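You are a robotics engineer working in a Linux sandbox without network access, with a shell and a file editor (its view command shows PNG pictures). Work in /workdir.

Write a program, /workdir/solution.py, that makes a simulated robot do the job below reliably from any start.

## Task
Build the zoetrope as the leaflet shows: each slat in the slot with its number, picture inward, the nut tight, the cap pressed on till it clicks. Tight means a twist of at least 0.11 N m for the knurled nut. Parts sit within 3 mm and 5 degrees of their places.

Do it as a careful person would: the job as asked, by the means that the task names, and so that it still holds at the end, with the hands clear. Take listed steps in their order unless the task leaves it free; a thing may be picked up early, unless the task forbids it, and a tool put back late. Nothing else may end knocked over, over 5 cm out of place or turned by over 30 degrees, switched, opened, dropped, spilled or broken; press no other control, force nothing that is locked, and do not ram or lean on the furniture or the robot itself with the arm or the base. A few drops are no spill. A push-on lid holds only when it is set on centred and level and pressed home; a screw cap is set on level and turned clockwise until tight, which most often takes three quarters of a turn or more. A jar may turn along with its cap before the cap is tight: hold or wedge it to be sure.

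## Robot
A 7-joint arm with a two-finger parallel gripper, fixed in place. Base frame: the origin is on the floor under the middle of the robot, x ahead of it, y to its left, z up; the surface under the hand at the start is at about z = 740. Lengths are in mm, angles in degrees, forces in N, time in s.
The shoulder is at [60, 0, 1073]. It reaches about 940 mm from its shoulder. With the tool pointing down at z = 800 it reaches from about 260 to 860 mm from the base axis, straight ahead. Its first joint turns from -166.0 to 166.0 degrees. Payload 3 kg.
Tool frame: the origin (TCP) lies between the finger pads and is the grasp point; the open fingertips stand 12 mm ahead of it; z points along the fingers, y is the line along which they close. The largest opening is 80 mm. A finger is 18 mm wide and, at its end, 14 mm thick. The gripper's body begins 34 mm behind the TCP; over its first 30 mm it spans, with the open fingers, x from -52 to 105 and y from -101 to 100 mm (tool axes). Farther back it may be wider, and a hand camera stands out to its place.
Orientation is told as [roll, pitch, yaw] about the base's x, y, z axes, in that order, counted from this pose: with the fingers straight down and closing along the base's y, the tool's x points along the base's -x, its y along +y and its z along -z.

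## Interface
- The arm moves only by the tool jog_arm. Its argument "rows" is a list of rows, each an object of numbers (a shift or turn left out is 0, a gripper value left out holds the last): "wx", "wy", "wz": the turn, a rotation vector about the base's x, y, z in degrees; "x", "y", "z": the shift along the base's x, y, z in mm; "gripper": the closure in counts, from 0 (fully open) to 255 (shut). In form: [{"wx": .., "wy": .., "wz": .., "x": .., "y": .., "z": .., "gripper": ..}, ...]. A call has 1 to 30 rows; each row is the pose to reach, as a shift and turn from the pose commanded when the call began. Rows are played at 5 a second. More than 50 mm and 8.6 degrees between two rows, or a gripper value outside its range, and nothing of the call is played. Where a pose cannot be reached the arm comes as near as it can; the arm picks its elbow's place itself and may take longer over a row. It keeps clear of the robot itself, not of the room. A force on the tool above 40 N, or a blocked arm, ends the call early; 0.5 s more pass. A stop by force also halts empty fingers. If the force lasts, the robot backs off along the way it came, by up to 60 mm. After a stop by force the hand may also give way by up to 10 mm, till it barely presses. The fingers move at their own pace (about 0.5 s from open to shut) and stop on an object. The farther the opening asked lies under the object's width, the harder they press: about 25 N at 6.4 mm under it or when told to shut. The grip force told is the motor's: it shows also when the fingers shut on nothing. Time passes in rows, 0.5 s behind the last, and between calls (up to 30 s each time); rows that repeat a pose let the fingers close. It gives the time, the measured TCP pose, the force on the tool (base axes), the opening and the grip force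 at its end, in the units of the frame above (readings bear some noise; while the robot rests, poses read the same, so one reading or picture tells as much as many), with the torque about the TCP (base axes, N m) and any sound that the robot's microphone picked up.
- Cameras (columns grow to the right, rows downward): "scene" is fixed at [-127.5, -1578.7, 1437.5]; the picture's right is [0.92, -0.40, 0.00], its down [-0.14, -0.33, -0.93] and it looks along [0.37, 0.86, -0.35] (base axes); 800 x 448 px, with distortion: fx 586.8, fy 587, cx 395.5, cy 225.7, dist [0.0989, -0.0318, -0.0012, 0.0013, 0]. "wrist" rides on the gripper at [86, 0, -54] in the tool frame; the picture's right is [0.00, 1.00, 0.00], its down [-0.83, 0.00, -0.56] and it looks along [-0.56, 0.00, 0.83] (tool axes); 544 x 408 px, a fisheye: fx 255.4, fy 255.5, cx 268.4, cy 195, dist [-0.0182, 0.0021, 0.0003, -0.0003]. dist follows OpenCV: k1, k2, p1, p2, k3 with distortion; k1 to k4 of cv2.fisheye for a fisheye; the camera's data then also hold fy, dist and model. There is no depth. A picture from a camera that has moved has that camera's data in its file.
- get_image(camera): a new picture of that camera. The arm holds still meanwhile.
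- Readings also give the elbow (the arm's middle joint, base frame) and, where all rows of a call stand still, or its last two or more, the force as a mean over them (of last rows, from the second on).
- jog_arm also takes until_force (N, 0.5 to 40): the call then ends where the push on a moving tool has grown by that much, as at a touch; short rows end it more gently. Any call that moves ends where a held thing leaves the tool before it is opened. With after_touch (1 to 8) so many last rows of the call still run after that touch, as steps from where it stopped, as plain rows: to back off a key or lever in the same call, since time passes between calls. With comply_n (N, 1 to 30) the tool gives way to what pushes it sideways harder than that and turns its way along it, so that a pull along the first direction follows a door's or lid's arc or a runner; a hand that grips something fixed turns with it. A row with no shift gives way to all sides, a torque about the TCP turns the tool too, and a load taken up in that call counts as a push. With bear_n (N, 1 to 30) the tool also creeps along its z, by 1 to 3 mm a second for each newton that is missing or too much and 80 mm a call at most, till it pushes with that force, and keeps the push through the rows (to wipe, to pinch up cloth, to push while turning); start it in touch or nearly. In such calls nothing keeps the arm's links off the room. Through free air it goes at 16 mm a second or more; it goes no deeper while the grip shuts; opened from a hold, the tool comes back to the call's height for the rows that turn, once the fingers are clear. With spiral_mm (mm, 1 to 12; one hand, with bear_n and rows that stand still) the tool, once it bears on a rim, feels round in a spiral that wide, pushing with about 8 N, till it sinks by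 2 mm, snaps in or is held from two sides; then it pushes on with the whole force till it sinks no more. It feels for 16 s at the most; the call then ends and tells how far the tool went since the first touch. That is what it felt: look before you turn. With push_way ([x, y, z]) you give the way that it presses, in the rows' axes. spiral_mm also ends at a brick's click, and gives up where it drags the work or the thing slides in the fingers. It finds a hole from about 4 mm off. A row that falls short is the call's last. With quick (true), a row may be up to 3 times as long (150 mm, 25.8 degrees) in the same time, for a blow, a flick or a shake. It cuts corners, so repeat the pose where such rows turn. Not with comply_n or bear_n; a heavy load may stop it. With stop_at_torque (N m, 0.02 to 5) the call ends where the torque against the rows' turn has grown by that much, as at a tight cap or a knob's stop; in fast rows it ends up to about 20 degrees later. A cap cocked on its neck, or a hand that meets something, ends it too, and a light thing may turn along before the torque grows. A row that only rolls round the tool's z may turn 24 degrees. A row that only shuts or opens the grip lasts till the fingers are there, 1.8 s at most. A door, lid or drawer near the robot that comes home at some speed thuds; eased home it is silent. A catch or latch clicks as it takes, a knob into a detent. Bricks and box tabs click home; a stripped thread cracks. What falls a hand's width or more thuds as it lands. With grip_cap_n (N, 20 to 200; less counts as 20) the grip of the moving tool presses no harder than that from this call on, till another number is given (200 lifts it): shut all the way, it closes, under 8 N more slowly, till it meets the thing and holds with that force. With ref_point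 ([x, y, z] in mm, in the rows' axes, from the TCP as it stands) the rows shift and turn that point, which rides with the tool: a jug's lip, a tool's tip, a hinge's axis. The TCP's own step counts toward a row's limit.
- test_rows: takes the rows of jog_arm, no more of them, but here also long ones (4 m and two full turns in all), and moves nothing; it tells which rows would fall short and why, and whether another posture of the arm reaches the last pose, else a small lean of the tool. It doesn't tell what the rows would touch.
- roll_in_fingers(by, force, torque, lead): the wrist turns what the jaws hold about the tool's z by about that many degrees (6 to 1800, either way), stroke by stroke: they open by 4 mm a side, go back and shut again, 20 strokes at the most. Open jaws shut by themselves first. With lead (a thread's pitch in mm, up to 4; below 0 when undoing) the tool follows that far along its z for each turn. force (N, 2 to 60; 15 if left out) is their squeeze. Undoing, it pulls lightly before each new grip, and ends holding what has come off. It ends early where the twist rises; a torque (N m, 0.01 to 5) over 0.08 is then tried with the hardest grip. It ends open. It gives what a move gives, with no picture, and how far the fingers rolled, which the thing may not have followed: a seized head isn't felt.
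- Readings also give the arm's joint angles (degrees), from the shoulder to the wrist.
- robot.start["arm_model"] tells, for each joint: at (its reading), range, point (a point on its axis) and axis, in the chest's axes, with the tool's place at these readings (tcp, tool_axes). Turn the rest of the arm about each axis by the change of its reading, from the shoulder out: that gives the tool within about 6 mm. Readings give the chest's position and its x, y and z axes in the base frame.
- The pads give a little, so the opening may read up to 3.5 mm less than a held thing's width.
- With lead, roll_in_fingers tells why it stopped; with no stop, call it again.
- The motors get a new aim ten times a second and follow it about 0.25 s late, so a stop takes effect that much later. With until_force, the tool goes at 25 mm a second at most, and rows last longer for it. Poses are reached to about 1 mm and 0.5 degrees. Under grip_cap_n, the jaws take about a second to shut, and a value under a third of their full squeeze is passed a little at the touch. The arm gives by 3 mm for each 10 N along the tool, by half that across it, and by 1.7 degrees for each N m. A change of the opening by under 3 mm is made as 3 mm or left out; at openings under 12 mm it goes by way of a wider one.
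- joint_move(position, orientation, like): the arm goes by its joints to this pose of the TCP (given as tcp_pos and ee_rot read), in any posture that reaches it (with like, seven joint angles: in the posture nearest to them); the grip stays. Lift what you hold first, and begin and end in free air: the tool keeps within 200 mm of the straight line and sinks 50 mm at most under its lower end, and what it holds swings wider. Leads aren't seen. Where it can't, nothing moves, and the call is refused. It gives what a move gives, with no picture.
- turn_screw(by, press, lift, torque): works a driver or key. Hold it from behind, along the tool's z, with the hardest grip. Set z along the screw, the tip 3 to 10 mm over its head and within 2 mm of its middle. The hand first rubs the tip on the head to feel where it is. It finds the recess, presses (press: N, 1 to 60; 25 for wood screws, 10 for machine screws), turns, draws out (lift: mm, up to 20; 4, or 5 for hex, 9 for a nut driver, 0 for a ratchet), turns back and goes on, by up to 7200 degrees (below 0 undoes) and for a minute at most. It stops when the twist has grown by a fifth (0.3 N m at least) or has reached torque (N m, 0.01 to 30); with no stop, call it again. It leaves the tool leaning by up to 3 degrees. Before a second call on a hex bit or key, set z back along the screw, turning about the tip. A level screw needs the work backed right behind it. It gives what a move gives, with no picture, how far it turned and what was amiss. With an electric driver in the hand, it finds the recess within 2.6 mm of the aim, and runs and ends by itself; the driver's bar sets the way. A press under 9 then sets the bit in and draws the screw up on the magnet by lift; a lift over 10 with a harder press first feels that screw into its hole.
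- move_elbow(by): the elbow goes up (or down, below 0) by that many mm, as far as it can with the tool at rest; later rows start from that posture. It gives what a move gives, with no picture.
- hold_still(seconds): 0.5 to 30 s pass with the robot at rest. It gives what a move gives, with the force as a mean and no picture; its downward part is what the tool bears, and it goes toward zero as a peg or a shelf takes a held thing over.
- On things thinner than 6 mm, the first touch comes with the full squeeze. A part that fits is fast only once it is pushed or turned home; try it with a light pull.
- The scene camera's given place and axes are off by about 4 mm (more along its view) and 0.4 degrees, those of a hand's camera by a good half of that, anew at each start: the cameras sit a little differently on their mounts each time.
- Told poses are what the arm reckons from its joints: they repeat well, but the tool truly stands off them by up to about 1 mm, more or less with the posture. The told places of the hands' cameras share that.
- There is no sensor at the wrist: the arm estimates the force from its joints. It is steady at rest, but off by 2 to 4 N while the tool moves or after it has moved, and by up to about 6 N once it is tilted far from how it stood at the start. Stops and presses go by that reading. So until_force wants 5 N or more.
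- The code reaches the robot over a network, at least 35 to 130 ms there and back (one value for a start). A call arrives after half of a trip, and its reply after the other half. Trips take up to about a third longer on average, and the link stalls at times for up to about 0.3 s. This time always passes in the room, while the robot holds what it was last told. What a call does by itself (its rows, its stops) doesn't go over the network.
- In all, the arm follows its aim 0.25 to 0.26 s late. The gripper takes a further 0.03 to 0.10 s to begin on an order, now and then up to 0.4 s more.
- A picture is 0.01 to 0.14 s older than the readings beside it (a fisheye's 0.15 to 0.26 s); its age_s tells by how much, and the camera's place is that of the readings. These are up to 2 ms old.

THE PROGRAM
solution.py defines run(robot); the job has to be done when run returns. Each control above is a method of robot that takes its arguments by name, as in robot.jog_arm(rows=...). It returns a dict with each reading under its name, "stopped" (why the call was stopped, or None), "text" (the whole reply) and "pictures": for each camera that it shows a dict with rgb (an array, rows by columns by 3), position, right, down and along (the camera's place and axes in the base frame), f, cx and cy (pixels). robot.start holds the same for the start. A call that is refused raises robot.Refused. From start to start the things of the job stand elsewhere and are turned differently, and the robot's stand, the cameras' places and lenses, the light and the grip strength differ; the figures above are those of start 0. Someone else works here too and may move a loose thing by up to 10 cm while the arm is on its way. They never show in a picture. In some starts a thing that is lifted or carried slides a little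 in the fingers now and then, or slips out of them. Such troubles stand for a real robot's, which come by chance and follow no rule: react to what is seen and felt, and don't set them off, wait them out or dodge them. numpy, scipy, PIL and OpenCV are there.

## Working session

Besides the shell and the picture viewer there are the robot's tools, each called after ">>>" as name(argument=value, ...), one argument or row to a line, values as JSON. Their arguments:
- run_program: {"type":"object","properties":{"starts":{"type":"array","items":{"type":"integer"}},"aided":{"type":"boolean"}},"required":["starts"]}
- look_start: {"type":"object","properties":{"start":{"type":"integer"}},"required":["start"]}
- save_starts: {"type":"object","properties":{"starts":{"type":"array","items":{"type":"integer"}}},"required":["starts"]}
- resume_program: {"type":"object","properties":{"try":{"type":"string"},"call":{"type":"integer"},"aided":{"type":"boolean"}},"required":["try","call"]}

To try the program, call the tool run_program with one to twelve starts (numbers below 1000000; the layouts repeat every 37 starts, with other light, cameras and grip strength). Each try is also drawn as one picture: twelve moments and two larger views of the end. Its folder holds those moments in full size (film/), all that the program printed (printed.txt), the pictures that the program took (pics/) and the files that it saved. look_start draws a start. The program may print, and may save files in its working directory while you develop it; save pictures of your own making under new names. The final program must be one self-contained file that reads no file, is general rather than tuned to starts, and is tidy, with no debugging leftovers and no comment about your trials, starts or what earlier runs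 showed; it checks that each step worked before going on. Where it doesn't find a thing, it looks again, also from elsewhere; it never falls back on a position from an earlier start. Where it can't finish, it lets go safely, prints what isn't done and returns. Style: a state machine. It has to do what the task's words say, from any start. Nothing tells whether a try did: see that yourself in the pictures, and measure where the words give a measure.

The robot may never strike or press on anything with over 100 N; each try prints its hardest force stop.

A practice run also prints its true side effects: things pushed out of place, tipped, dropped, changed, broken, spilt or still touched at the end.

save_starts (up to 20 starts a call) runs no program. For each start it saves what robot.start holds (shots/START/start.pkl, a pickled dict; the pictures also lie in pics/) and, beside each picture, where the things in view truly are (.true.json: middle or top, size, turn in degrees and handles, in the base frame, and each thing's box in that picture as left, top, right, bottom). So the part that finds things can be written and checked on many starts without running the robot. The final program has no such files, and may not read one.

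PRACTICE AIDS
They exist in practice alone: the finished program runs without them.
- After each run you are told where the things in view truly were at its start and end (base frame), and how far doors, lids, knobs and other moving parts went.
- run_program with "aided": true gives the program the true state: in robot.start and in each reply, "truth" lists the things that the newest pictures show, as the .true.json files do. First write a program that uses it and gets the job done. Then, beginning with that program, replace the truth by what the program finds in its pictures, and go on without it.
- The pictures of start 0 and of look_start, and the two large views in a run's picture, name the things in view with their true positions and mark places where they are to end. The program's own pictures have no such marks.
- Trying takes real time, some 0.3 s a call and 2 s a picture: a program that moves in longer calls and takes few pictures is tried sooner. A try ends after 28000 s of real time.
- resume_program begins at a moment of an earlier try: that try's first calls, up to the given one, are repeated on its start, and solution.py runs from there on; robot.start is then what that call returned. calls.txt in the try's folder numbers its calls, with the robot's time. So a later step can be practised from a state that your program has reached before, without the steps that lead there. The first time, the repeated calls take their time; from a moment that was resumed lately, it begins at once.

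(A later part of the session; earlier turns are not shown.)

```bash
cd /workdir; cat src/75_pilot* src/78_scout*
```

```text
# ---------------------------------------------------------------- moving clear of things

class Pilot:
    """Chooses poses that the arm reaches with room to spare, and takes it there over the top of things.

    Its load is the thing in the hand with the grip on it, told in that thing's frame.
    """

    def __init__(self, arm, bench):
        self.arm, self.chain, self.bench = arm, arm.chain, bench
        self.load = None

    def room(self, grip, solids):
        """The hand's least distance from the bench and these points; the fingers may come nearer."""
        local = grip.local(solids[np.abs(solids - grip.place).max(1) < 220])
        local[:, 1] = abs(local[:, 1])
        return min(box_distance(local, HAND), 3 * box_distance(local, grip.fingers),
                   grip.place[2] - box_depth(HAND, grip.axes) - self.bench.table)

    def link_room(self, joints, solids):
        """The least distance of the wrist and the forearm from these points."""
        tool, points, pivots = self.chain.forward(joints)
        wrist = points[5]
        near = solids[solids[:, 2] > min(wrist[2], tool.place[2] + 100) - 100]
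        return min(cylinder_distance(near, tool.place, tool.axes[:, 2], -290, -105, 45),
                   cylinder_distance(near, wrist, pivots[5], -50, 135, 52),
                   cylinder_distance(near, wrist + 80 * pivots[5], pivots[4], -180, 0, 50),
                   cylinder_distance(near, wrist, pivots[4], -400, -100, 60),
                   wrist[2] - 70 - self.bench.table)

    def reaches(self, poses, solids=np.zeros((1, 3))):
        for pose in poses:
            joints = self.chain.solve(pose)
            if joints is None or self.link_room(joints, solids) < 5:
                return False
        return True

    def choose(self, grips, without=(), rises=(0,), least=4, accept=lambda grip: True):
        """The least disliked grip that has room and is in reach at all these rises; None if there is none."""
        solids, best = self.bench.solids(without), None
        for grip in sorted(grips, key=lambda grip: grip.cost):
            if best and grip.cost >= best.cost:
                break
            way = [grip.backed(rise) for rise in rises]
            if not all(map(self.chain.spans, way)):
                continue
            room = min(self.room(pose, solids) for pose in (*way, way[0].backed(45), way[0].backed(90)))
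            grip = grip.dearer(max(25 - room, 0) ** 2 / 8)
            if room > least and (not best or grip.cost < best.cost) and self.reaches(way, solids) and accept(grip):
                best = grip
        return best

    def within_reach(self, pose):
        """The nearest pose at this height and azimuth that the arm reaches; None if there is none."""
        inward = heading(self.chain.azimuth(pose.place)) * np.sign(550 - apart(pose.place, self.chain.shoulder))
        poses = (pose.shifted(by * inward) for by in range(0, 200, 10))
        return next((pose for pose in poses if self.chain.solve(pose) is not None), None)

    def aloft(self, pose):
        """The nearest pose within reach that is above everything; None if there is none."""
        return self.within_reach(pose.raised(max(0.0, self.clear_height(pose) - pose.place[2])))

    def _climb(self, pose, height):
        """Poses from here up to a height, straight above it as far as the arm's reach allows."""
        way = [pose]
        for z in np.linspace(pose.place[2], height, int(np.ceil((height - pose.place[2]) / 30)) + 1)[1:]:
            way.append(self.within_reach(way[-1].raised(z - way[-1].place[2])))
            if way[-1] is None:
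                return None
        return way

    def clear_height(self, tool):
        """The TCP's height at which the fingers and the load pass over everything but the leaflet."""
        drop = 14.0
        if self.load:
            thing, grip = self.load
            drop = max(drop, tool.place[2] - grip.holding(tool).world(thing.points)[:, 2].min())
        return self.bench.tallest() + drop + 16

    def _swing_is_clear(self, start, end, solids):
        for joints in np.linspace(start, end, int(np.abs(end - start).max() / 4) + 2):
            tool = self.chain.forward(joints)[0]
            room = min(self.room(Grip(tool.place, tool.axes), solids), self.link_room(joints, solids))
            if self.load:
                thing, grip = self.load
                room = min(room, box_distance(grip.holding(tool).local(solids), thing.box))
            if room < 12:
                return False
        return True

    def _route(self, goal):
        """The way up, the joints to swing through and the way down."""
        arm, solids = self.arm, self.bench.solids()
        solids = solids[solids[:, 2] > self.bench.table + 60]
        lowest = max(self.clear_height(arm.aim), self.clear_height(goal), arm.aim.place[2], goal.place[2])
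        for height, via in product(np.arange(lowest, max(1100, lowest + 50), 40), (False, True)):
            up, down = self._climb(arm.aim, height), self._climb(goal, height)
            end = self.chain.solve(down[-1]) if up and down else None
            if end is None:
                continue
            start = self.chain.solve(up[-1], arm.joints)
            stops = [arm.joints if start is None else start, end]
            if via:
                middle = (stops[0] + end) / 2
                stops.insert(1, np.r_[middle[0], -15, 0, 130, 0, 60, middle[6]])
            if all(self._swing_is_clear(a, b, solids) for a, b in zip(stops, stops[1:])):
                return up, stops, down[::-1]
        raise Setback("there is no clear way to the next pose")

    def travel(self, goal):
        """Goes up, swings across and comes down to a grip; empty fingers take its opening on the way."""
        arm = self.arm
        up, stops, down = self._route(goal)
        arm.follow(up[1:])
        if not self.load and abs(arm.gap - goal.opening) > 3:
            arm.fingers(goal.opening, 1)
        legs = [joints for a, b in zip(stops, stops[1:])
                for joints in np.linspace(a, b, int(abs(b[0] - a[0]) / 60) + 2)[1:]]
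        for joints in legs[:-1]:
            arm.swing_to(self.chain.forward(joints)[0], joints)
        arm.swing_to(down[0], legs[-1])
        arm.follow(down[1:])


# ---------------------------------------------------------------- looking for things

# Turn from the azimuth, height above the bench, lean, and shift outward and to the left.
CALIBRATION_POSES = [(-90, 250, 0, 0, 0), (-90, 165, 0, 30, -30), (0, 165, 0, 0, 50), (0, 190, 25, 75, -40),
                     (90, 165, 0, -30, -30), (90, 250, 0, 0, 60), (180, 165, 0, 0, 0), (90, 190, 22, 0, 60)]


class Scout:
    """Takes pictures, and enters what they show in the bench's model."""

    def __init__(self, arm, bench, pilot):
        self.arm, self.bench, self.pilot = arm, bench, pilot
        self.just_found = None

    def look_from(self, poses, close=False):
        """Views from these poses or from as near as the arm gets; only close ones may be taken down among things."""
        views = []
        for pose in poses:
            roomy = close and self.pilot.choose([Grip(pose.place + by * UP, pose.axes, cost=by) for by in (0, 30, 60)],
                                                least=12)
            pose = roomy or self.pilot.aloft(pose)
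            if pose is None:
                continue
            with suppress(Setback):
                self.pilot.travel(Grip(pose.place, pose.axes))
                views.append(self.arm.look())
        if not views:
            raise Setback("there is no place to look from")
        return views

    def look_over(self, place, height, spins=(-90, 0, 90, 180), aside=70, close=False):
        """Views of a place from above and a little aside, with the hand turned in several ways."""
        yaws = self.arm.chain.azimuth(place) + np.array(spins)
        over = at(place, self.bench.table + height)
        return self.look_from((Pose(over - aside * heading(yaw), tool_axes(yaw)) for yaw in yaws), close)

    def look_round(self, thing, pose):
        """Views of a thing from five sides, from as near as suits its size."""
        middle, small = pose.world(thing.middle), thing in STACK
        return self.look_over(middle, middle[2] - self.bench.table + (50 if small else 150), (-110, -40, 30, 100, 170),
                              0 if small else 70, small)

    def sweep(self, reach, azimuths, lean):
        azimuths = np.unique(np.clip(azimuths, -105, 105))
        if abs(azimuths[-1] - self.arm.joints[0]) < abs(azimuths[0] - self.arm.joints[0]):
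            azimuths = azimuths[::-1]
        return self.look_from(Pose(self.arm.chain.polar(reach, azimuth, self.bench.table + 320),
                                   tool_axes(azimuth, lean)) for azimuth in azimuths)

    def sweep_near(self, shift=0.0):
        return self.sweep(400, np.arange(-105, 106, 35) + shift, 0)

    def sweep_far(self, shift=0.0):
        return self.sweep(660, self.arm.chain.azimuth(self.bench.place(FOOT)) + np.arange(-66, 67, 22) + shift, 20)

    def plan(self, views, centre, height, half, step):
        return Plan(views, at(centre, self.bench.table + height), half, step, self.bench.wood)

    def calibrate_on_disk(self):
        bench, disk = self.bench, self.bench.place(DISK)
        frame = upright(disk, self.arm.chain.azimuth(disk))
        views = self.look_from(frame.carry(Pose(np.array([out, left, height]), tool_axes(spin, lean)))
                               for spin, height, lean, out, left in CALIBRATION_POSES)
        errors, table, left_over = calibrate([view.shot for view in views], disk, bench.table)
        if left_over > 0.5:
            raise Setback("the pictures of the disk do not agree")
        self.arm.errors, bench.table = errors, table
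        return [View(view.shot, errors) for view in views]

    def survey(self, shift):
        """Looks over the whole bench, sets the camera right, and finds the kit."""
        arm, bench = self.arm, self.bench
        views = self.sweep_near(shift)
        spots = spot_disk(self.plan(views, arm.chain.shoulder, Disk.FLOOR, 850, 4))
        if not spots:
            raise Setback("the disk does not show")
        bench.enter(DISK, upright(at(spots[0], bench.table)))
        bench.wood = wood_tone(views, bench.pose(DISK))
        near = self.calibrate_on_disk()
        views = [View(view.shot, arm.errors) for view in views]
        if not (self.find_disk(near, spots[0], 30) and self.find_foot(views, arm.chain.shoulder, 850)):
            raise Setback("the disk or the foot does not show")
        self.chart(views + self.sweep_far(shift / 2))

    def chart(self, views):
        bench, foot = self.bench, self.bench.place(FOOT)
        if not (self.find_foot(views, foot, 110) and self.find_hoop(views, foot, 700)):
            raise Setback("the foot or the hoop does not show")
        facing = bearing_of(bench.place(HOOP) - bench.place(DISK)) + 90
        facing += 180 * (heading(facing) @ (self.arm.chain.shoulder - foot) < 0)
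        leaflets = spot_leaflet(self.plan(views, foot, 0, 800, 4), facing)
        if not leaflets or not self.find_racks(views, facing):
            raise Setback("the leaflet or a rack does not show")
        bench.enter(LEAFLET, leaflets[0])
        low, high = (self.plan(views, foot, height, 750, 3) for height in (10, 30))
        for part in (COLUMN, BEARING, COLLAR, NUT, CAP):
            self.pick_out(part, views, high if part is COLUMN else low, 0.25)
        bench.mark_extent()

    def accept(self, thing, fits, least, points=12):
        """Enters the best of some fits, if enough of its outline lies on edges."""
        best = max(fits, key=lambda fit: fit.share(points), default=None)
        if best is None or best.share(points) < least:
            return False
        self.bench.enter(thing, upright(best.pose.place, best.pose.facing))
        return True

    def fit_disk(self, views, centre, half, spread):
        """The first fit of the disk near a place whose lines and hues agree with the views; None if there is none."""
        bench, filled = self.bench, self.bench.filled(DISK)
        floor = at(centre, (bench.home(DISK).place[2] if DISK in bench.done else bench.table) + Disk.FLOOR)
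        for spot in [floor] + spot_disk(Plan(views, floor, half + 80, 2.0)):
            for facing in (bench.pose(DISK).facing, slot_one(views, spot)):
                fit = fit_outline(views, partial(DISK.outline, filled=filled), upright(spot - Disk.FLOOR * UP, facing),
                                  spread, 7, lines=True)
                if fit.share(30) > 0.6 and sectors_agree(views, fit.pose, filled):
                    return fit
        return None

    def find_disk(self, views, centre, half):
        return self.accept(DISK, filter(None, [self.fit_disk(views, centre, half, TURNING)]), 0)

    def fit_standing(self, thing, views, guesses, reach):
        return [fit_outline(views, thing.outline, upright(at(guess, self.bench.table)), SLIDING, reach)
                for guess in guesses]

    def find_foot(self, views, centre, half):
        guesses = spot_round(self.plan(views, centre, Foot.EDGE, half + Foot.RADIUS, 3), "green", 0, Foot.RADIUS, 0.4)
        return self.accept(FOOT, self.fit_standing(FOOT, views, guesses, 7), 0.4, 30)

    def find_hoop(self, views, centre, half):
        plan = self.plan(views, centre, Hoop.HEIGHT, half + Hoop.SKIRT, 3)
        guesses = spot_round(plan, "red", Hoop.INNER, Hoop.SKIRT + 8, 0.3)
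        return self.accept(HOOP, self.fit_standing(HOOP, views, guesses, 7), 0.3, 40)

    def fit_racks(self, views, centre, half, facing, filled):
        plan = self.plan(views, centre, Rack.FLOOR + Slat.HEIGHT - 5, half + 220, 3)
        return [fit_outline(views, posed(Slat.head, *filled), guess.raised(self.bench.table - guess.place[2]),
                            TURNING / 1.5, 5) for guess in spot_racks(plan, facing, filled)]

    def find_racks(self, views, facing):
        """Finds both full racks, and numbers their slats by the hues of the balls."""
        bench = self.bench
        fits = sorted(self.fit_racks(views, bench.place(FOOT), 380, facing, Rack.slots), key=Fit.share)[-2:]
        colours = np.array([ball_colour(views, fit.pose.carry(slot)) for fit in fits for slot in Rack.slots])
        errors = hue_error(colours[:, None], Slat.HUES)
        slots, numbers = linear_sum_assignment(errors ** 2)
        if len(fits) < 2 or errors[slots, numbers].max() > 25:
            return False
        for rack, fit in zip(RACKS, fits):
            self.accept(rack, [fit], 0)
        for (rack, slot), index in zip(product(RACKS, Rack.slots), numbers):
            bench.put(SLATS[index], rack, slot)
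        return True

    def pick_out(self, part, views, plan, least):
        """Finds a small part that stands on the bench, by its tint and then by its outline."""
        bench = self.bench
        depth, side, _ = np.moveaxis(bench.pose(LEAFLET).local(plan.grid), -1, 0)
        masked = (depth < 0) & (abs(side) < Leaflet.WIDTH / 2)
        masked |= plan.within(bench.place(DISK), Disk.RADIUS * (DISK not in bench.done))
        masked |= plan.within(bench.place(HOOP), Hoop.SKIRT + 4) & ~plan.within(bench.place(HOOP), Hoop.INNER - 4)
        for other in STACK:
            if other is not part and bench.knows(other):
                masked |= plan.within(bench.place(other), other.radius)
        guesses = spot_round(plan, part.tint, part.hole, part.radius, 0.2, masked)
        return self.accept(part, self.fit_standing(part, views, guesses, 5), least)

    def find(self, thing, views, centre, half):
        """Finds a thing that stands by itself, within this distance of a place."""
        if thing in RACKS:
            fits = self.fit_racks(views, centre, half, self.bench.pose(thing).facing, self.bench.filled(thing))
            return self.accept(thing, [fit for fit in fits if self.holds_its_slats(thing, views, fit.pose)], 0.4)
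        finder = {DISK: self.find_disk, FOOT: self.find_foot, HOOP: self.find_hoop}.get(thing)
        if finder:
            return finder(views, centre, half)
        far = half > 60
        plan = self.plan(views, centre, thing.height - 4, half + 2 * thing.radius, 3 if far else 1.5)
        return self.pick_out(thing, views, plan, 0.35 if far else 0.5)

    def holds_its_slats(self, rack, views, pose):
        return np.median([hue_error(ball_colour(views, pose.carry(slot)), slat.hue)
                          for slat, slot in zip(self.bench.slats_in(rack), self.bench.filled(rack))]) < 25

    def check(self, thing, view, half=30):
        """Measures a thing anew from close by; one that a search has just found may fail to show in one view."""
        stands = self.find(thing, [view], self.bench.place(thing), half)
        if stands and thing.stances:
            stands = fit_stance([view], thing, self.bench.place(thing)).pose.tilt < 1
        if not stands and thing is not self.just_found:
            raise Lost(thing)

    def check_spindle(self, view):
        self.check(DISK if DISK in self.bench.done else FOOT, view, 20)

    def check_drum(self, view):
        """Sees by the heads of its slats that the full drum stands where it stood."""
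        drum = self.bench.pose(DISK)
        fit = fit_outline([view], posed(Slat.head, *DISK.slots), drum, TURNING, 5)
        if (fit.share(30) < 0.3 or apart(fit.pose.place, drum.place) > 6) and DISK is not self.just_found:
            raise Lost(DISK)

    def face_slat(self, slat, grip):
        """A view of the front of a slat in its rack, with the hand turned much as for this grip."""
        pose, solids = self.bench.pose(slat), self.bench.solids((slat, self.bench.holder(slat)))
        ball, stands = pose.world(Slat.HEIGHT / 2 * UP), []
        for yaw, front, rise in product((60, 90, 120, -60, -90, -120), (90, 60), (135, 165, 195, 225)):
            stand = pose.carry(Grip(np.array([front, 0, rise]), tool_axes(yaw), grip.opening))
            sight = stand.world(CAMERA) - ball
            hidden = cylinder_distance(solids, ball, unit(sight), 30, np.linalg.norm(sight), 0) < 12
            if unit(sight) @ pose.axes[:, 0] > 0.3:
                turned = angle_between(stand.axes, grip.axes)
                stands.append(stand.dearer(rise / 10 - front / 6 + turned / 10 + 99 * hidden))
        stand = self.pilot.choose(stands)
        if stand is None:
            raise Setback(f"there is no place from which to look at {slat.name}")
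        self.pilot.travel(stand)
        return self.arm.look()

    def check_slat(self, slat, view):
        """Measures a slat in its rack anew, and tells its pose."""
        bench = self.bench
        rack, slot = bench.stands[slat]
        row = fit_outline([view], posed(Slat.head, *bench.filled(rack)), bench.pose(rack),
                          TURNING * [0.5, 0.5, 1, 1, 1, 0.15], 7)
        own = fit_outline([view], Slat.head, row.pose.carry(slot), np.array([0.5, 0.5, 0.01, 0.01, 2, 0.3]), 4)
        if own.share() > 0.5 and hue_error(ball_colour([view], own.pose), slat.hue) < 25:
            self.accept(rack, [row], 0)
            return upright(own.pose.place, own.pose.facing)
        if slat is self.just_found:
            return bench.pose(slat)
        raise Lost(slat)

    def is_home(self, part, views):
        """Whether a part shows at its place on the spindle."""
        home = self.bench.home(part)
        if part is DISK:
            facing = slot_one(views, home.world(Disk.FLOOR * UP))
            fit = fit_outline(views, DISK.outline, home.spun(facing), TURNING, 5, lines=True)
        else:
            fit = fit_outline(views, part.outline, home, SLIDING / 4, 3)
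        return fit.share() > 0.5 and apart(fit.pose.place, home.place) < 2.5

    def measure_held(self, spin):
        """Corrects the grip by how the thing shows over bare bench, as it may have slid or swung between the pads."""
        thing, grip = self.pilot.load
        view, = self.look_over(self.bench.free_spots[self.bench.clearances().argmax()], 0, (spin,))
        tool, outline = view.shot.tool, posed(thing.outline, grip.holding(upright(0 * UP)))
        fit = fit_outline([view], outline, tool, BETWEEN_PADS, 16)
        if fit.share() > 0.5:
            self.pilot.load = thing, grip.holding(fit.pose).relate(replace(grip, place=tool.place, axes=tool.axes))

    def search(self, thing, lost_at):
        """Looks for a thing near where it was lost, then from higher up, and then all over the bench."""
        bench, views, misses = self.bench, [], []
        centre = bench.place(thing if thing in bench.stands else FOOT) if lost_at is None else lost_at
        self.just_found = thing
        for look, half in ((partial(self.look_over, centre, 230), 170), (partial(self.look_over, centre, 330), 380),
                           (self.sweep_near, 700), (self.sweep_far, 900)):
            with suppress(Setback):
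                views += look()
                if self.find_standing(thing, views, centre, half) or self.find_fallen(thing, views, centre, half, misses):
                    return
        raise GiveUp(f"the {thing.name} is not to be found")

    def find_standing(self, thing, views, centre, half):
        """Finds a thing at its place on the spindle or upright on the bench.

        For a slat it only looks where its rack is, and for a small part where that may be.
        """
        bench = self.bench
        if thing is bench.next and thing in STACK and thing.slides and self.is_home(thing, views):
            bench.mount(thing)
            return True
        if thing not in SLATS:
            return self.find(thing, views, centre, half) and not thing.stances
        if bench.knows(thing) and bench.holder(thing):
            self.find(bench.holder(thing), views, bench.place(bench.holder(thing)), 110)
        return False

    def find_fallen(self, thing, views, centre, half, misses):
        """Finds a thing that lies in any way; the likeliest poses are looked at again from all round.

        The places where that shows nothing are added to the misses, and are less likely from then on.
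        """
        bench = self.bench
        if thing not in ORDER or (thing is DISK and DISK in bench.done):
            return False
        if thing is DISK:
            fit = self.fit_disk(views, centre, half, 3 * FREE)
            if fit:
                bench.enter_fallen(DISK, fit.pose)
            return bool(fit)

        def promise(verdict):
            trust, pose = verdict
            return trust * 0.6 ** sum(apart(pose.world(thing.middle), miss) < 25 for miss in misses)

        hunt = Hunt(thing, views, bench)
        guesses = [bench.home(thing), *([bench.pose(thing)] if thing in bench.stands else [])]
        verdicts = hunt.best(guesses, hunt.seeds(centre, half, self.arm.chain.shoulder))
        for _ in range(2):
            verdict = max(verdicts, key=promise)
            if promise(verdict) < 0.17:
                break
            misses.append(verdict[1].world(thing.middle))
            with suppress(Setback):
                trust, pose = Hunt(thing, self.look_round(thing, verdict[1]), bench).confirm(verdict[1])
                if trust > 0.5:
                    bench.enter_fallen(thing, pose)
                    return True
        return False
```

```bash
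cd /workdir; cat src/80_plan* src/85_hand*
```

```text
# ---------------------------------------------------------------- thinking ahead

YAWS = np.arange(0, 360, 15.0)


def from_above(grip):
    return grip.axes[2, 2] < -0.52 and abs(grip.axes[2, 1]) < 0.48


class Planner:
    """Works out where to take hold and where to put things, on the bench as it is or as it will be."""

    def __init__(self, arm, bench):
        self.arm, self.bench, self.pilot = arm, bench, Pilot(arm, bench)

    def on(self, bench):
        return Planner(self.arm, bench)

    def best(self, grips, without, rises, **demands):
        """The best of some grips, with a small liking for those that turn the hand least."""
        grips = [grip.dearer(angle_between(self.arm.aim.axes, grip.axes) / 60) for grip in grips if from_above(grip)]
        return self.pilot.choose(grips, without, rises, **demands)

    def grip(self, thing, grips=None, **demands):
        """The best grip on a thing where it is; fingers that shut along a slope are disliked."""
        pose = self.bench.pose(thing)
        ground = max(self.bench.table, pose.world(thing.points)[:, 2].min())
        grips = [pose.carry(grip).over(ground) for grip in (thing.grips if grips is None else grips)]
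        return self.best([grip.dearer(400 * abs(grip.axes[2, 1])) for grip in grips], (thing,), (0, thing.rise),
                         **demands)

    def true_grip(self, thing, **demands):
        return self.grip(thing, [grip for grip in thing.grips if grip.true], **demands)

    def is_handy(self, thing):
        """Whether there will be a good grip on a thing when its turn has come."""
        return self.on(self.bench.before(thing)).true_grip(thing, least=7) is not None

    def fits_home(self, slat, grip):
        """Whether a slat that is held with this grip can go into its slot as the drum stands."""
        return self.pilot.choose([self.bench.home(slat).carry(grip)], (slat,), (0, 25)) is not None

    def suited_grip(self, slat, grips, suits):
        """The best of some grips on a slat that passes a test, to which it is told in the slat's frame."""
        pose = self.bench.pose(slat)
        return self.grip(slat, grips, accept=lambda grip: suits(slat, pose.relate(grip)))

    def direct_grip(self, slat):
        return self.suited_grip(slat, (grip for grip in slat.grips if grip.true), self.fits_home)

    def passing_grip(self, slat):
        """A grip with which a slat can be stood in some slot, or else be laid down in another way."""
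        return self.suited_grip(slat, filter(from_above, slat.grips), self.free_slot) or self.grip(slat)

    def easy_slats(self, facings):
        """For each facing of the drum, how many of the next slats could go in without turning it."""
        bench, counts = self.bench, np.zeros(len(facings), int)
        for count, slat in enumerate(slat for slat in SLATS if slat not in bench.done and bench.knows(slat)):
            sides = ([grip for grip in slat.grips if grip.true and side * grip.axes[0, 1] > 0] for side in (1, -1))
            grips = [bench.pose(slat).relate(grip) for grip in map(partial(self.grip, slat), sides) if grip]
            for i in np.flatnonzero(counts == count):
                slots = [upright(bench.home(DISK).place, facings[i] + by).carry(HOMES[slat][1]) for by in (-5, 5)]
                counts[i] += any(self.pilot.reaches(slot.carry(grip) for slot in slots)
                                 for grip in grips or slat.straight)
        return counts

    def over_spindle(self, part, grip):
        """The tool's pose that holds a part over the spindle's tip; the disk is turned to suit its slats."""
        tip = self.bench.pose(FOOT).world((Foot.SPINDLE + 14) * UP)
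        grips = [replace(upright(tip, yaw).carry(grip), cost=0) for yaw in YAWS]
        if part is DISK:
            costs = 8 * (12 - self.easy_slats(YAWS))
        else:
            costs = [abs(wrap(grip.facing - self.arm.chain.azimuth(tip) - 225)) / 10 for grip in grips]
        return self.best(map(Grip.dearer, grips, costs), (FOOT, *STACK), (0, -65 if part.slides else -20))

    def free_spot(self, thing, grip):
        """The tool's pose that puts a thing on the bench where there will be a good grip on it.

        It is held as it rests, or else tipped so little, or so little above the bench, that it settles that way.
        """
        bench = self.bench
        space = bench.clearances() - np.abs(thing.points - thing.middle).max()
        costs = np.linalg.norm(bench.free_spots - self.arm.aim.place, axis=1) + 20 * np.clip(60 - space, 0, None)

        def is_roomy(spot):
            return self.on(bench.before(thing).imagined(thing, upright(spot))).grip(thing, thing.straight, least=14)

        def leaves_handy(down):
            later = self.on(bench.imagined(thing, grip.holding(down)))
            return thing not in SLATS or later.grip(thing, filter(from_above, thing.grips), least=7)

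        spots = list(islice(filter(is_roomy, [bench.free_spots[i] for i in np.argsort(costs) if space[i] > 15][::3]), 12))
        ways = product(range(len(thing.rests)), thing.tips, (0, 4))
        for order, tip, gap in sorted(ways, key=lambda way: 4.5 * way[0] + abs(way[1]) + way[2]):
            way = thing.lying(gap * UP, turn(thing.rests[order]) @ turn(tip * grip.axes[:, 1])).carry(grip)
            if not from_above(way) or way.place[2] < 2 + box_depth(HAND, way.axes):
                continue
            for spot in spots:
                downs = (upright(spot, yaw).carry(replace(way, cost=0)) for yaw in YAWS)
                down = self.best(downs, (), (0, 45), least=2, accept=leaves_handy)
                if down:
                    return down
        return None

    def free_slot(self, slat, grip):
        """The holder and the slot for a slat held with this grip: its own, or one that it can be taken from again."""
        bench = self.bench
        if self.fits_home(slat, grip):
            return HOMES[slat]
        for holder in (DISK, *RACKS):
            for slot in bench.free_slots(holder):
                pose = bench.pose(holder).carry(slot)
                if (self.pilot.choose([pose.carry(grip)], (slat,), (0, 40), least=7)
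                        and self.on(bench.imagined(slat, pose)).grip(slat, slat.straight, least=7)):
                    return holder, slot
        return None

    def drum_turn(self, turns):
        """The first of these turns that can be made by a slat in the drum, with that slat and its grip."""
        drum = self.bench.pose(DISK)
        for by, slat in product(turns, self.bench.slats_in(DISK)[::-1]):
            arc = [drum.spun(angle) for angle in np.linspace(0, by, int(abs(by) / 10) + 2)]
            grip = self.grip(slat, slat.straight,
                             accept=lambda grip: self.pilot.reaches(pose.carry(drum.relate(grip)) for pose in arc))
            if grip:
                return by, slat, grip
        return None

    def drag(self, thing):
        """The way of the shut fingers that press on a thing and slide it to where it can be gripped."""
        bench, pose = self.bench, self.bench.pose(thing)
        points, solids = pose.world(thing.points), bench.solids((thing,))
        low, inside = cKDTree(solids[solids[:, 2] < bench.table + 30, :2]), cKDTree(bench.free_spots[:, :2])
        tops = (at(spot, points[np.hypot(*(points - spot).T[:2]) < 15, 2].max())
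                for spot in pose.world(thing.middle * [[1], [0.4], [1.6]]))
        pokes = [Grip.poke(top, yaw, lean).dearer(apart(top, pose.world(thing.middle)) / 3)
                 for top, yaw, lean in product(tops, YAWS, (0, 15, -15, 30, -30, 45))]
        pivot = upright(pose.world(thing.middle))
        for length, spin, direction in product((25, 50, 80, 120, 170), (0, 40, -40, 80, -80), range(0, 360, 30)):
            moves = [pivot.shifted(share * length * heading(direction)).spun(share * spin)
                     for share in np.linspace(0, 1, length // 20 + 3)]
            way = [move.carry(pivot.relate(pose)) for move in moves]
            crowding = [(low.query(step.world(thing.points)[:, :2])[0] < 9).sum() for step in way]
            outside = inside.query([move.place[:2] for move in moves])[0]
            if crowding[-1] or np.diff(crowding).max() > 0 or outside[-1] > max(20, outside[0]):
                continue
            if not self.on(bench.imagined(thing, way[-1])).grip(thing, filter(from_above, thing.grips), least=14):
                continue

            def along(poke):
                return [move.carry(pivot.relate(poke)) for move in moves]

            poke = self.best(pokes, (thing,), (0, 30), accept=lambda poke: all(
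                self.pilot.choose([step], (thing,)) for step in along(poke)[::-1]))
            if poke:
                return along(poke)
        return None

    def rack_shift(self, thing, dragged):
        """A short drag of a rack that makes a thing handy, with the slat and the grip to drag it by."""
        bench = self.bench
        racks = [rack for rack in RACKS if apart(bench.place(rack), bench.place(thing)) < 290]
        for length, rack, direction in product((16, 30, 42), racks, range(0, 360, 30)):
            by, slats = length * heading(direction) - dragged[rack], bench.slats_in(rack)
            after = self.on(bench.imagined(rack, bench.pose(rack).shifted(by)))
            if not (self.has_way(rack, by) and all(map(after.is_handy, (thing, *slats)))):
                continue
            for slat in sorted(slats, key=lambda slat: apart(bench.place(slat), bench.place(rack))):
                grip = self.grip(slat, slat.straight, least=7,
                                 accept=lambda grip: after.pilot.choose([grip.shifted(by)], (slat,), (0, 45)))
                if grip:
                    return by, slat, grip
        return None

    def has_way(self, rack, by):
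        """Whether a rack with its slats can slide so far without meeting anything, now or later."""
        bench, load = self.bench, (rack, *self.bench.slats_in(rack))
        others = cKDTree(np.r_[bench.solids(load), bench.before(HOOP).solids(load)])
        points = np.concatenate([bench.pose(thing).world(thing.points) for thing in load])
        gaps = [others.query(points + share * by)[0].min() for share in (0, 0.33, 0.67, 1)]
        return min(gaps) > min(gaps[0] - 1, 16)


# ---------------------------------------------------------------- holding and letting go

# Where to try again, along the thing's x and y, when it lands on a rim. The second try is sure to land on it.
HOLE_SEARCH = [(0, 0), (4.5, 0), (1.3, 0), (-1.3, 0), (0, 1.3), (0, -1.3), (2.6, 0), (-2.6, 0)]
SLOT_SEARCH = [(0, 0), (-4.5, 0), (0, 1.8), (0, -1.8), (1.5, 0), (-1.5, 0)]
# The same for a part that is on the spindle's thin tip already and lands on the shoulder below.
SHOULDER_SEARCH = [(0, 0), (0.8, 0), (-0.8, 0), (0, 0.8), (0, -0.8), (1.1, 1.1), (-1.1, -1.1), (1.1, -1.1), (-1.1, 1.1)]


class Hand:
    """Takes hold of things, feels them into their holes, and lets them go."""

    def __init__(self, arm, bench, pilot):
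        self.arm, self.bench, self.pilot = arm, bench, pilot

    @property
    def thing(self):
        return self.pilot.load and self.pilot.load[0]

    @property
    def grip(self):
        return self.pilot.load[1]

    @property
    def pose(self):
        """The pose that is commanded for the thing in the hand."""
        return self.grip.holding(self.arm.aim)

    def holds(self):
        return bool(self.pilot.load) and self.arm.gap > self.grip.width - max(2.5, self.grip.width / 6)

    def check_hold(self):
        if not self.holds():
            raise Setback("the fingers hold nothing")

    def reach_for(self, grip):
        """Goes down to a grip from above it, feeling for anything in the way; the last few mm may be given up."""
        arm = self.arm
        arm.line(grip.backed(max(20, arm.aim.place[2] - grip.place[2])), grip.opening)
        if arm.feel(grip, 12, step=5):
            short = arm.tool.place[2] - grip.place[2]
            if short > 4:
                raise Setback("the fingers met something on their way down")
            grip = grip.backed(max(0, short) + 1)
        arm.line(grip, rest=1)

    def close_on(self, grip):
        self.reach_for(grip)
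        self.arm.fingers(0)
        if not -max(2.5, grip.width / 6) < self.arm.gap - grip.width < 2.5:
            raise Setback(f"the fingers shut to {self.arm.gap:.1f} mm instead of {grip.width:.1f} mm")

    def take(self, thing, pose, grip):
        self.close_on(grip)
        miss = grip.local(self.arm.tool.place) * [1, 0, 1]
        self.pilot.load = thing, pose.relate(replace(grip, place=grip.world(miss)))
        self.bench.away.add(thing)

    def draw_out(self):
        self.arm.line(self.arm.aim.backed(24), step=8)
        self.check_hold()

    def bring(self, pose, **pace):
        """Moves what is held straight to a pose."""
        self.arm.line(pose.carry(self.grip), **pace)

    def sink(self, mouth, depth, force):
        """Lowers what is held through a pose; tells how far below that it gets, up to a depth."""
        self.bring(mouth.raised(self.pose.place[2] - mouth.place[2]), step=3, swing=2, rest=2)
        met = self.arm.feel(mouth.raised(-depth).carry(self.grip), force)
        self.check_hold()
        return mouth.place[2] - self.grip.holding(self.arm.tool).place[2] if met else depth

    def feel_in(self, mouth, depth, enough, force, shifts):
        """Lowers what is held into a slot or onto the spindle; tells whether it went to this depth at the first go.

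        Where it lands on the rim, it tries a little to the sides. A thing that has slid down in the fingers lands
        early each time, so a try also counts as in where it sinks by enough more than another one.
        """
        sinks = {}
        for over in (mouth.shifted(mouth.axes @ [*shift, 0]) for shift in shifts):
            sinks[over] = self.sink(over, depth, force)
            if sinks[over] > min(0, *sinks.values()) + enough:
                return list(sinks.values()) == [depth]
            self.arm.lift(15, step=5)
            best = max(sinks, key=sinks.get)
            if sinks[best] > sinks[over] + enough:
                self.sink(best, depth, force)
                return False
        raise Setback(f"the {self.thing.name} does not go in")

    def wring(self, twist):
        """Turns the shut fingers clockwise, step by step; tells whether that comes to take such a twist."""
        arm = self.arm
        arm.settle()
        slack, twists = arm.moment[2], []
        for _ in range(8):
            arm.line(arm.aim.spun(-2.5), rest=2)
            arm.settle()
            twists.append(arm.moment[2] - slack)
            if len(twists) > 3 and np.mean(twists[-3:]) > twist:
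                return True
        return False

    def release(self, opening, rise, rows=3, step=8.0):
        self.arm.fingers(opening, rows)
        self.pilot.load = None
        self.arm.line(self.arm.aim.backed(rise), step=step)

    def release_slat(self):
        """Opens just enough to let go, so that the fingers keep the slat upright while it settles."""
        self.release(self.grip.width + 3.5, 24, rows=8, step=6)
```

```bash
cd /workdir; cat src/90_job*
```

```text
# ---------------------------------------------------------------- the job

class State(Enum):
    SURVEY = auto()
    CHOOSE = auto()
    FETCH = auto()
    SET_DOWN = auto()
    SHIFT_RACK = auto()
    DRAG = auto()
    THREAD = auto()
    TIGHTEN = auto()
    UNSCREW = auto()
    PRESS = auto()
    SEAT_SLAT = auto()
    TURN_DRUM = auto()
    STRAIGHTEN = auto()
    SEAT_HOOP = auto()
    INSPECT = auto()
    RECOVER = auto()
    SEARCH = auto()
    GIVE_UP = auto()
    DONE = auto()


class Job:
    """The state machine: each state is the method of its name, which returns the next state."""
    PATIENCE = 70

    def __init__(self, robot):
        self.arm, self.bench = Arm(robot), Bench()
        self.pilot, self.planner = Pilot(self.arm, self.bench), Planner(self.arm, self.bench)
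        self.scout, self.hand = Scout(self.arm, self.bench, self.pilot), Hand(self.arm, self.bench, self.pilot)
        self.thing = None
        self.lost_at = None
        self.trouble = "it takes too many steps"
        self.slats_upright = False
        self.counts = Counter()
        self.dragged = {rack: np.zeros(3) for rack in RACKS}

    def run(self, state=State.SURVEY):
        while state is not State.DONE:
            if self.count("steps", self.bench.next) > self.PATIENCE:
                state = State.GIVE_UP
            state = self.step(state)

    def step(self, state):
        try:
            return getattr(self, state.name.lower())()
        except Lost as trouble:
            self.trouble, self.thing, self.lost_at = trouble, trouble.thing, None
            return State.SEARCH
        except Setback as trouble:
            self.trouble = trouble
            return State.RECOVER
        except GiveUp as trouble:
            self.trouble = trouble
            return State.GIVE_UP

    def count(self, *key):
        """How often this has come up, this time included."""
        self.counts[key] += 1
        return self.counts[key]

    def survey(self):
        self.scout.survey(17 * (self.count("survey") % 3 - 1))
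        return State.CHOOSE

    def choose(self):
        """Goes on with the next thing, or first sees to one that the drum would be in the way of."""
        bench, self.thing = self.bench, self.hand.thing or self.bench.next
        if not len(bench.free_spots):
            return State.SURVEY
        if self.hand.thing:
            return self.placing()
        if self.thing is None:
            return State.INSPECT
        if self.thing is CAP and bench.knows(CAP) and bench.holder(CAP):
            return State.PRESS
        if self.thing is HOOP and not self.slats_upright and bench.knows(HOOP) and not bench.lies_askew(HOOP):
            return State.STRAIGHTEN
        for later in {DISK: (COLLAR, NUT, CAP), SLATS[0]: SLATS[1:]}.get(self.thing, ()):
            if bench.knows(later) and not self.planner.is_handy(later) and self.count("ahead", later) < 3:
                self.thing = later
                return State.SHIFT_RACK if later in SLATS else State.FETCH
        return State.FETCH

    def placing(self):
        """The state that puts down what is held."""
        if self.thing in SLATS:
            return State.SEAT_SLAT
        if self.thing is not self.bench.next or not self.hand.grip.true:
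            return State.SET_DOWN
        if self.thing is HOOP:
            return State.SEAT_HOOP if self.slats_upright else State.SET_DOWN
        return State.THREAD

    # Taking things up and putting them aside

    def fetch(self):
        bench, planner, thing = self.bench, self.planner, self.thing
        if not bench.knows(thing) or (bench.lies_askew(thing) and thing is not self.scout.just_found):
            raise Lost(thing)
        grip = planner.direct_grip(thing) if thing in SLATS else planner.grip(thing)
        if grip is None and thing in SLATS:
            can_turn = bench.slats_in(DISK) and not bench.lies_askew(thing) and planner.true_grip(thing)
            if can_turn and self.count("turn", thing) < 3:
                return State.TURN_DRUM
            grip = planner.passing_grip(thing)
        if grip is None:
            return State.DRAG if bench.lies_askew(thing) else State.SHIFT_RACK
        if thing in SLATS and not grip.true:
            self.scout.check_spindle(*self.scout.look_over(bench.place(DISK), 230, (90,)))
        pose, grip = self.look_before_taking(thing, grip)
        if pose is None:
            return State.FETCH
        self.scout.just_found = None
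        if bench.holder(thing) is FOOT:
            bench.lose(thing)
            self.hand.take(thing, pose, grip)
            return State.TIGHTEN if self.count("tighten") % 3 else State.UNSCREW
        self.hand.take(thing, pose, replace(grip, true=False) if thing in STACK and pose.tilt > 1 else grip)
        self.hand.draw_out()
        return self.placing()

    def look_before_taking(self, thing, grip):
        """Measures a thing from close by and hovers over the grip; tells its pose and the grip, unless it has moved."""
        arm, bench, scout = self.arm, self.bench, self.scout
        planned, holder = bench.pose(thing), bench.holder(thing)
        if holder in RACKS:
            pose = scout.check_slat(thing, scout.face_slat(thing, grip))
        else:
            self.pilot.travel(grip.backed(min(thing.rise, 80)))
            if holder:
                scout.check_spindle(arm.look())
            elif not bench.lies_askew(thing):
                scout.check(thing, arm.look())
            pose = bench.pose(thing)
        if apart(bench.place(thing), planned.place) > 5 or angle_between(pose.axes, planned.axes) > 4:
            return None, None
        grip = pose.carry(planned.relate(grip))
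        if holder in RACKS:
            self.pilot.travel(grip.backed(30))
        return pose, grip

    def set_down(self):
        """Puts what is held on the bench, where it can be taken with a better grip."""
        arm, bench, hand, thing = self.arm, self.bench, self.hand, self.thing
        down = self.planner.free_spot(thing, hand.grip)
        if down is None:
            raise GiveUp(f"there is no free place for the {thing.name}")
        self.pilot.travel(down.backed(30))
        hand.check_hold()
        arm.feel(down.backed(0.5), 8, step=4)
        pose = hand.pose
        hand.release(hand.grip.width + 5, 24, rows=6)
        hand.release(down.opening, 21, rows=1)
        stands = thing not in SLATS and min(pose.tilt, 180 if thing in (NUT, CAP) else 180 - pose.tilt) < 40
        standing = upright(at(pose.world(thing.middle), bench.table), pose.facing * (thing is DISK))
        bench.enter(thing, standing if stands else pose)
        return State.CHOOSE

    def drag(self):
        """Slides a thing under the fingertips out of a place where it cannot be gripped."""
        arm, bench, thing = self.arm, self.bench, self.thing
        way = None if bench.holder(thing) else self.planner.drag(thing)
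        if way is None:
            raise GiveUp(f"there is no way to take hold of the {thing.name}")
        self.pilot.travel(way[0].raised(25))
        self.scout.just_found = None
        if arm.feel(way[0].raised(-8), 7):
            for step in way[1:]:
                arm.wipe(step, 8)
            bench.enter(thing, way[-1].carry(way[0].relate(bench.pose(thing))))
        arm.lift(25, step=8)
        return State.CHOOSE

    def shift_rack(self):
        """Drags a rack a little by one of its slats, to make room for the hand."""
        arm, bench = self.arm, self.bench
        shift = self.planner.rack_shift(self.thing, self.dragged)
        if shift is None:
            self.counts["ahead", self.thing] = 3
            return State.DRAG if self.thing is bench.next else State.CHOOSE
        by, slat, grip = shift
        rack = bench.holder(slat)
        pose, grip = self.look_before_taking(slat, grip)
        if pose:
            self.hand.close_on(grip)
            arm.feel(grip.shifted(by), 18, step=2.5)
            moved = at(arm.tool.place - grip.place, 0)
            self.dragged[rack] += moved
            bench.enter(rack, bench.pose(rack).shifted(0.93 * moved))
            self.hand.release(9, 30, rows=5)
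        return State.CHOOSE

    # The parts on the spindle

    def thread(self):
        arm, bench, hand, part = self.arm, self.bench, self.hand, self.thing
        hover = self.planner.over_spindle(part, hand.grip)
        if hover is None:
            return State.SET_DOWN
        self.pilot.travel(hover)
        view = arm.look()
        hand.check_hold()
        if part is not DISK:
            self.scout.check_spindle(view)
        tip = upright(bench.pose(FOOT).world(Foot.SPINDLE * UP), hand.pose.facing)
        if apart(tip.place, hand.pose.place) > 6:
            return State.THREAD
        arm.heard = ""
        if part is CAP:
            hand.feel_in(tip, 12, 5, 8, HOLE_SEARCH)
            hand.release(2 * CAP.radius + 14, 30)
            bench.put(CAP, FOOT, HOMES[CAP][1].raised(1))
            return State.PRESS
        if part is NUT:
            hand.feel_in(tip, 24, 9, 8, HOLE_SEARCH)
            return State.TIGHTEN
        hand.feel_in(tip, 14, 9, 10, HOLE_SEARCH)
        shoulder = upright(at(hand.pose.place, bench.table + Foot.SHOULDER), tip.facing)
        depth = min(shoulder.place[2] - bench.home(part).place[2] - 1.5, hand.grip.place[2] + 7)
        hand.feel_in(shoulder, depth, depth / 2, 10, SHOULDER_SEARCH)
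        return self.leave_on_spindle()

    def leave_on_spindle(self):
        """Lets go of the part and draws the hand clear; a loose one has to show at its place."""
        arm, bench, part = self.arm, self.bench, self.thing
        bench.mount(part)
        if part is DISK:
            bench.enter(DISK, upright(bench.place(DISK), self.hand.pose.facing))
        self.hand.release(2 * part.radius + 14, bench.table + Foot.SPINDLE + 45 - arm.aim.place[2], step=15)
        view = arm.look()
        with suppress(Lost):
            self.scout.check_spindle(view)
        if part.slides and not self.scout.is_home(part, [view]):
            bench.lose(part)
            raise Lost(part)
        return State.CHOOSE

    def tighten(self):
        """Runs the nut down, and then feels that it takes well over the twist that counts as tight."""
        arm, bench = self.arm, self.bench
        highest = bench.home(NUT).place[2] + NUT.grip + 6
        self.pilot.load = None
        for _ in range(5):
            stopped = arm.call("roll_in_fingers", by=720, force=15, torque=0.16, lead=1.0)["stopped"]
            arm.line(replace(arm.aim, place=at(bench.place(FOOT), min(arm.aim.place[2], highest))), step=3)
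            if stopped:
                break
        arm.fingers(0)
        if abs(arm.gap - 2 * NUT.radius) > 5:
            raise Setback("the nut is not on the spindle")
        bench.put(NUT, FOOT, upright((arm.aim.place[2] - NUT.grip - bench.table) * UP))
        if not self.hand.wring(0.16):
            raise Setback("the nut is not tight")
        return self.leave_on_spindle()

    def unscrew(self):
        """Takes off a nut that does not get tight, to look at it on the bench."""
        arm = self.arm
        load, self.pilot.load = self.pilot.load, None
        for _ in range(4):
            if arm.call("roll_in_fingers", by=-720, force=25, lead=-1.0)["stopped"]:
                break
        arm.fingers(0)
        if arm.feel(arm.aim.raised(24), 10):
            raise Setback("the nut does not come off")
        self.pilot.load = load
        return State.SET_DOWN

    def press(self):
        """Presses on the cap with the shut fingers, a little harder with each step, till it clicks."""
        arm, top = self.arm, self.bench.home(CAP).world(CAP.height * UP)
        poke = self.planner.best((Grip.poke(top, yaw) for yaw in YAWS), (FOOT, *STACK), (0, 20))
        if poke is None:
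            raise GiveUp("the cap is out of reach")
        self.pilot.travel(poke.raised(20))
        self.scout.check_spindle(arm.look())
        poke = replace(poke, place=at(self.bench.place(FOOT), poke.place[2]))
        arm.line(poke.raised(12), rest=1)
        if not arm.feel(poke.raised(-4), 8):
            raise Lost(CAP)
        step = min(1.5 * self.count("press"), 4.5)
        for _ in range(int(24 / step)):
            if arm.heard_click or not arm.play(arm.rows_to(arm.aim.raised(-step), rest=2)):
                break
        arm.line(poke.raised(5), step=8)
        if not arm.heard_click:
            raise Setback("the cap does not click")
        return self.leave_on_spindle()

    # The slats

    def seat_slat(self):
        """Stands the slat that is held in its slot or, with a grip that does not fit there, in another for now."""
        arm, bench, hand, slat = self.arm, self.bench, self.hand, self.thing
        stand = self.planner.free_slot(slat, hand.grip)
        if stand is None:
            return State.SET_DOWN
        holder, slot = stand
        depth, true_grip = holder.RIM - holder.FLOOR, hand.grip.true
        for high in (True, False):
            over = bench.pose(holder).carry(slot).raised(depth + 16).carry(hand.grip)
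            self.pilot.travel(high and self.pilot.aloft(over) or over)
            view = arm.look()
            hand.check_hold()
            if holder is DISK and true_grip:
                self.scout.check_spindle(view)
        mouth = bench.pose(holder).carry(slot).raised(depth)
        smooth = hand.feel_in(mouth, depth - 3, 4, 7, SLOT_SEARCH)
        if not arm.reply["stopped"]:
            arm.lift(-2.5, step=1, rest=3)
        hand.release_slat()
        bench.put(slat, holder, slot)
        self.slats_upright = False
        if not (smooth and true_grip):
            self.measure_leans()
        return State.CHOOSE

    def turn_drum(self):
        """Turns the drum so that the next slots come within reach."""
        turns = np.array([by for by in range(-165, 166, 15) if by])
        gains = self.planner.easy_slats(self.bench.pose(DISK).facing + turns) - abs(turns) / 200
        self.turn_by([turns[i] for i in np.argsort(-gains) if gains[i] > 0])
        return State.CHOOSE

    def turn_by(self, turns):
        """Makes the first of these turns that it can, by a slat that stands in the drum."""
        arm, bench = self.arm, self.bench
        way = self.planner.drum_turn(turns)
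        if way is None:
            raise Setback("the drum cannot be turned as it has to be")
        by, slat, grip = way
        pose, grip = self.look_before_taking(slat, grip)
        if pose:
            drum = bench.pose(DISK)
            self.hand.close_on(grip)
            angles = np.r_[np.linspace(0, by, int(abs(by) / 3) + 2), by, by]
            arm.follow([drum.spun(angle).carry(drum.relate(grip)) for angle in angles])
            bench.enter(DISK, drum.spun(by))
            self.hand.release(8.5, 50, rows=8, step=6)
            self.scout.check_spindle(arm.look())

    def measure_leans(self):
        """How far each seated slat leans outward, and the views that tell it; one that is amiss is looked for."""
        bench = self.bench
        views = self.scout.look_over(bench.place(DISK), 260, (-90, 90), aside=0)
        if not self.scout.find(DISK, views, bench.place(DISK), 20):
            raise Lost(DISK)
        leans = {slat: slat_lean(views, bench.home(slat)) for slat in bench.done if slat in SLATS}
        for slat, lean in leans.items():
            if not abs(lean) < 6 and self.count("unseen", slat) < 3:
                bench.lose(slat)
                raise Lost(slat)
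        return leans, views

    def straighten(self):
        """Pinches the tops of slats that lean, since the hoop only goes over upright ones."""
        leans, _ = self.measure_leans()
        fussy = self.count("straighten") < 5
        crooked = [slat for slat, lean in leans.items() if lean > 2 or (fussy and lean < -2)]
        for slat in crooked:
            grip = self.planner.best(map(self.bench.pose(slat).carry, slat.pinches), (slat,), (0, 30))
            if grip is None:
                self.turn_by((90, -90, 60, -60))
                break
            self.pilot.travel(grip.backed(25))
            self.arm.line(grip, step=10, rest=1)
            self.hand.release(grip.width, 12, rows=8, step=4)
        self.slats_upright = not crooked
        return State.CHOOSE

    # The hoop

    def seat_hoop(self):
        arm, bench, hand = self.arm, self.bench, self.hand
        away = at(hand.pose.place - bench.place(DISK), 0)
        if hand.pose.place[2] < bench.place(DISK)[2]:
            hand.bring(hand.pose.shifted(unit(away) * max(0, 215 - np.linalg.norm(away))), step=8)
        grips = (upright(bench.home(HOOP).place + 24 * UP, yaw).carry(hand.grip) for yaw in YAWS)
        hover = self.planner.best((replace(grip, cost=abs(apart(grip.place, arm.chain.shoulder) - 540) / 20)
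                                   for grip in grips), SLATS, (0, -24))
        if hover is None:
            return State.SET_DOWN
        self.pilot.travel(hover)
        for gap in (19, 15):
            view = arm.look()
            hand.check_hold()
            self.scout.check_drum(view)
            fit = fit_outline([view], HOOP.outline, hand.pose, TILTING, 7)
            if fit.share(40) < 0.3:
                raise Setback("the hoop does not show in the hand")
            self.pilot.load = HOOP, fit.pose.relate(replace(hand.grip, place=arm.aim.place, axes=arm.aim.axes))
            hand.bring(upright(bench.home(HOOP).place + gap * UP, fit.pose.facing), step=3, swing=1, rest=2)
        arm.lift(2 - gap, step=1.5, rest=2)
        hand.release(24, 40, rows=5)
        bench.mount(HOOP)
        return State.CHOOSE

    def inspect(self):
        """Sees that the hoop sits at its place, and pushes back the slats that lean inward under it."""
        bench, home = self.bench, self.bench.home(HOOP)
        leans, views = self.measure_leans()
        fit = fit_outline(views, HOOP.outline, home.raised(2), TILTING, 7)
        if fit.share() < 0.4 or np.abs(fit.pose.place - home.place).max() > 2.6 or fit.pose.tilt > 1.6:
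            self.slats_upright = False
            bench.lose(HOOP)
            raise Lost(HOOP)
        rounds = self.count("inspect")
        crooked = [slat for slat, lean in leans.items() if lean < (-1.8 if rounds < 3 else -2.7)]
        if not crooked:
            return State.DONE
        if rounds > 8:
            print("Built, but these still lean inward:", ", ".join(slat.name for slat in crooked))
            return State.DONE
        for slat in crooked:
            self.push_out(slat)
        return State.INSPECT

    def push_out(self, slat):
        arm, pose = self.arm, self.bench.pose(slat)
        push = self.planner.best(map(pose.carry, slat.pushes), (slat,), (0, 40), least=2)
        if push:
            clear = push.shifted(14 * pose.axes[:, 0])
            self.pilot.travel(clear.raised(30))
            arm.line(clear, step=10)
            arm.line(push, step=2, rest=8)
            arm.line(clear, step=2)

    # When something has gone wrong

    def recover(self):
        """Backs off after a setback.

        What is still held is tried again, and then set down for a new grip; what has left the fingers is looked for.
        """
        arm, hand = self.arm, self.hand
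        arm.settle(1.5)
        holds, self.lost_at, self.scout.just_found = hand.holds(), arm.tool.place, None
        if not holds:
            arm.fingers(arm.gap + 14)
        if arm.aim.place[2] < self.pilot.clear_height(arm.aim):
            arm.play(arm.rows_to(arm.aim.backed(24), step=8))
        if holds:
            self.thing, tries = hand.thing, self.count("held", hand.thing)
            if tries % (4 if hand.thing in SLATS else 2) == 0:
                return State.SET_DOWN
            if hand.thing in SLATS:
                self.scout.measure_held(90 * (tries % 4 - 1))
        elif hand.thing:
            self.thing, self.pilot.load = hand.thing, None
            return State.SEARCH
        return State.CHOOSE

    def search(self):
        self.scout.search(self.thing, self.lost_at)
        return State.CHOOSE

    def give_up(self):
        """Puts down what is held, draws the hand clear, and tells what is left."""
        arm, bench, hand = self.arm, self.bench, self.hand
        with suppress(Setback, GiveUp):
            if hand.holds():
                self.thing = hand.thing
                self.set_down()
        with suppress(Setback):
            if hand.holds():
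                arm.feel(arm.aim.raised(bench.table - arm.aim.place[2]), 8, step=4)
            hand.release(arm.gap + 14, max(0, bench.table + 260 - arm.aim.place[2]))
        left = [thing.name for thing in ORDER if thing not in bench.done] or ["the last check"]
        print(f"Stopped, as {self.trouble}. Not done:", ", ".join(left))
        return State.DONE


def run(robot):
    Job(robot).run()
```

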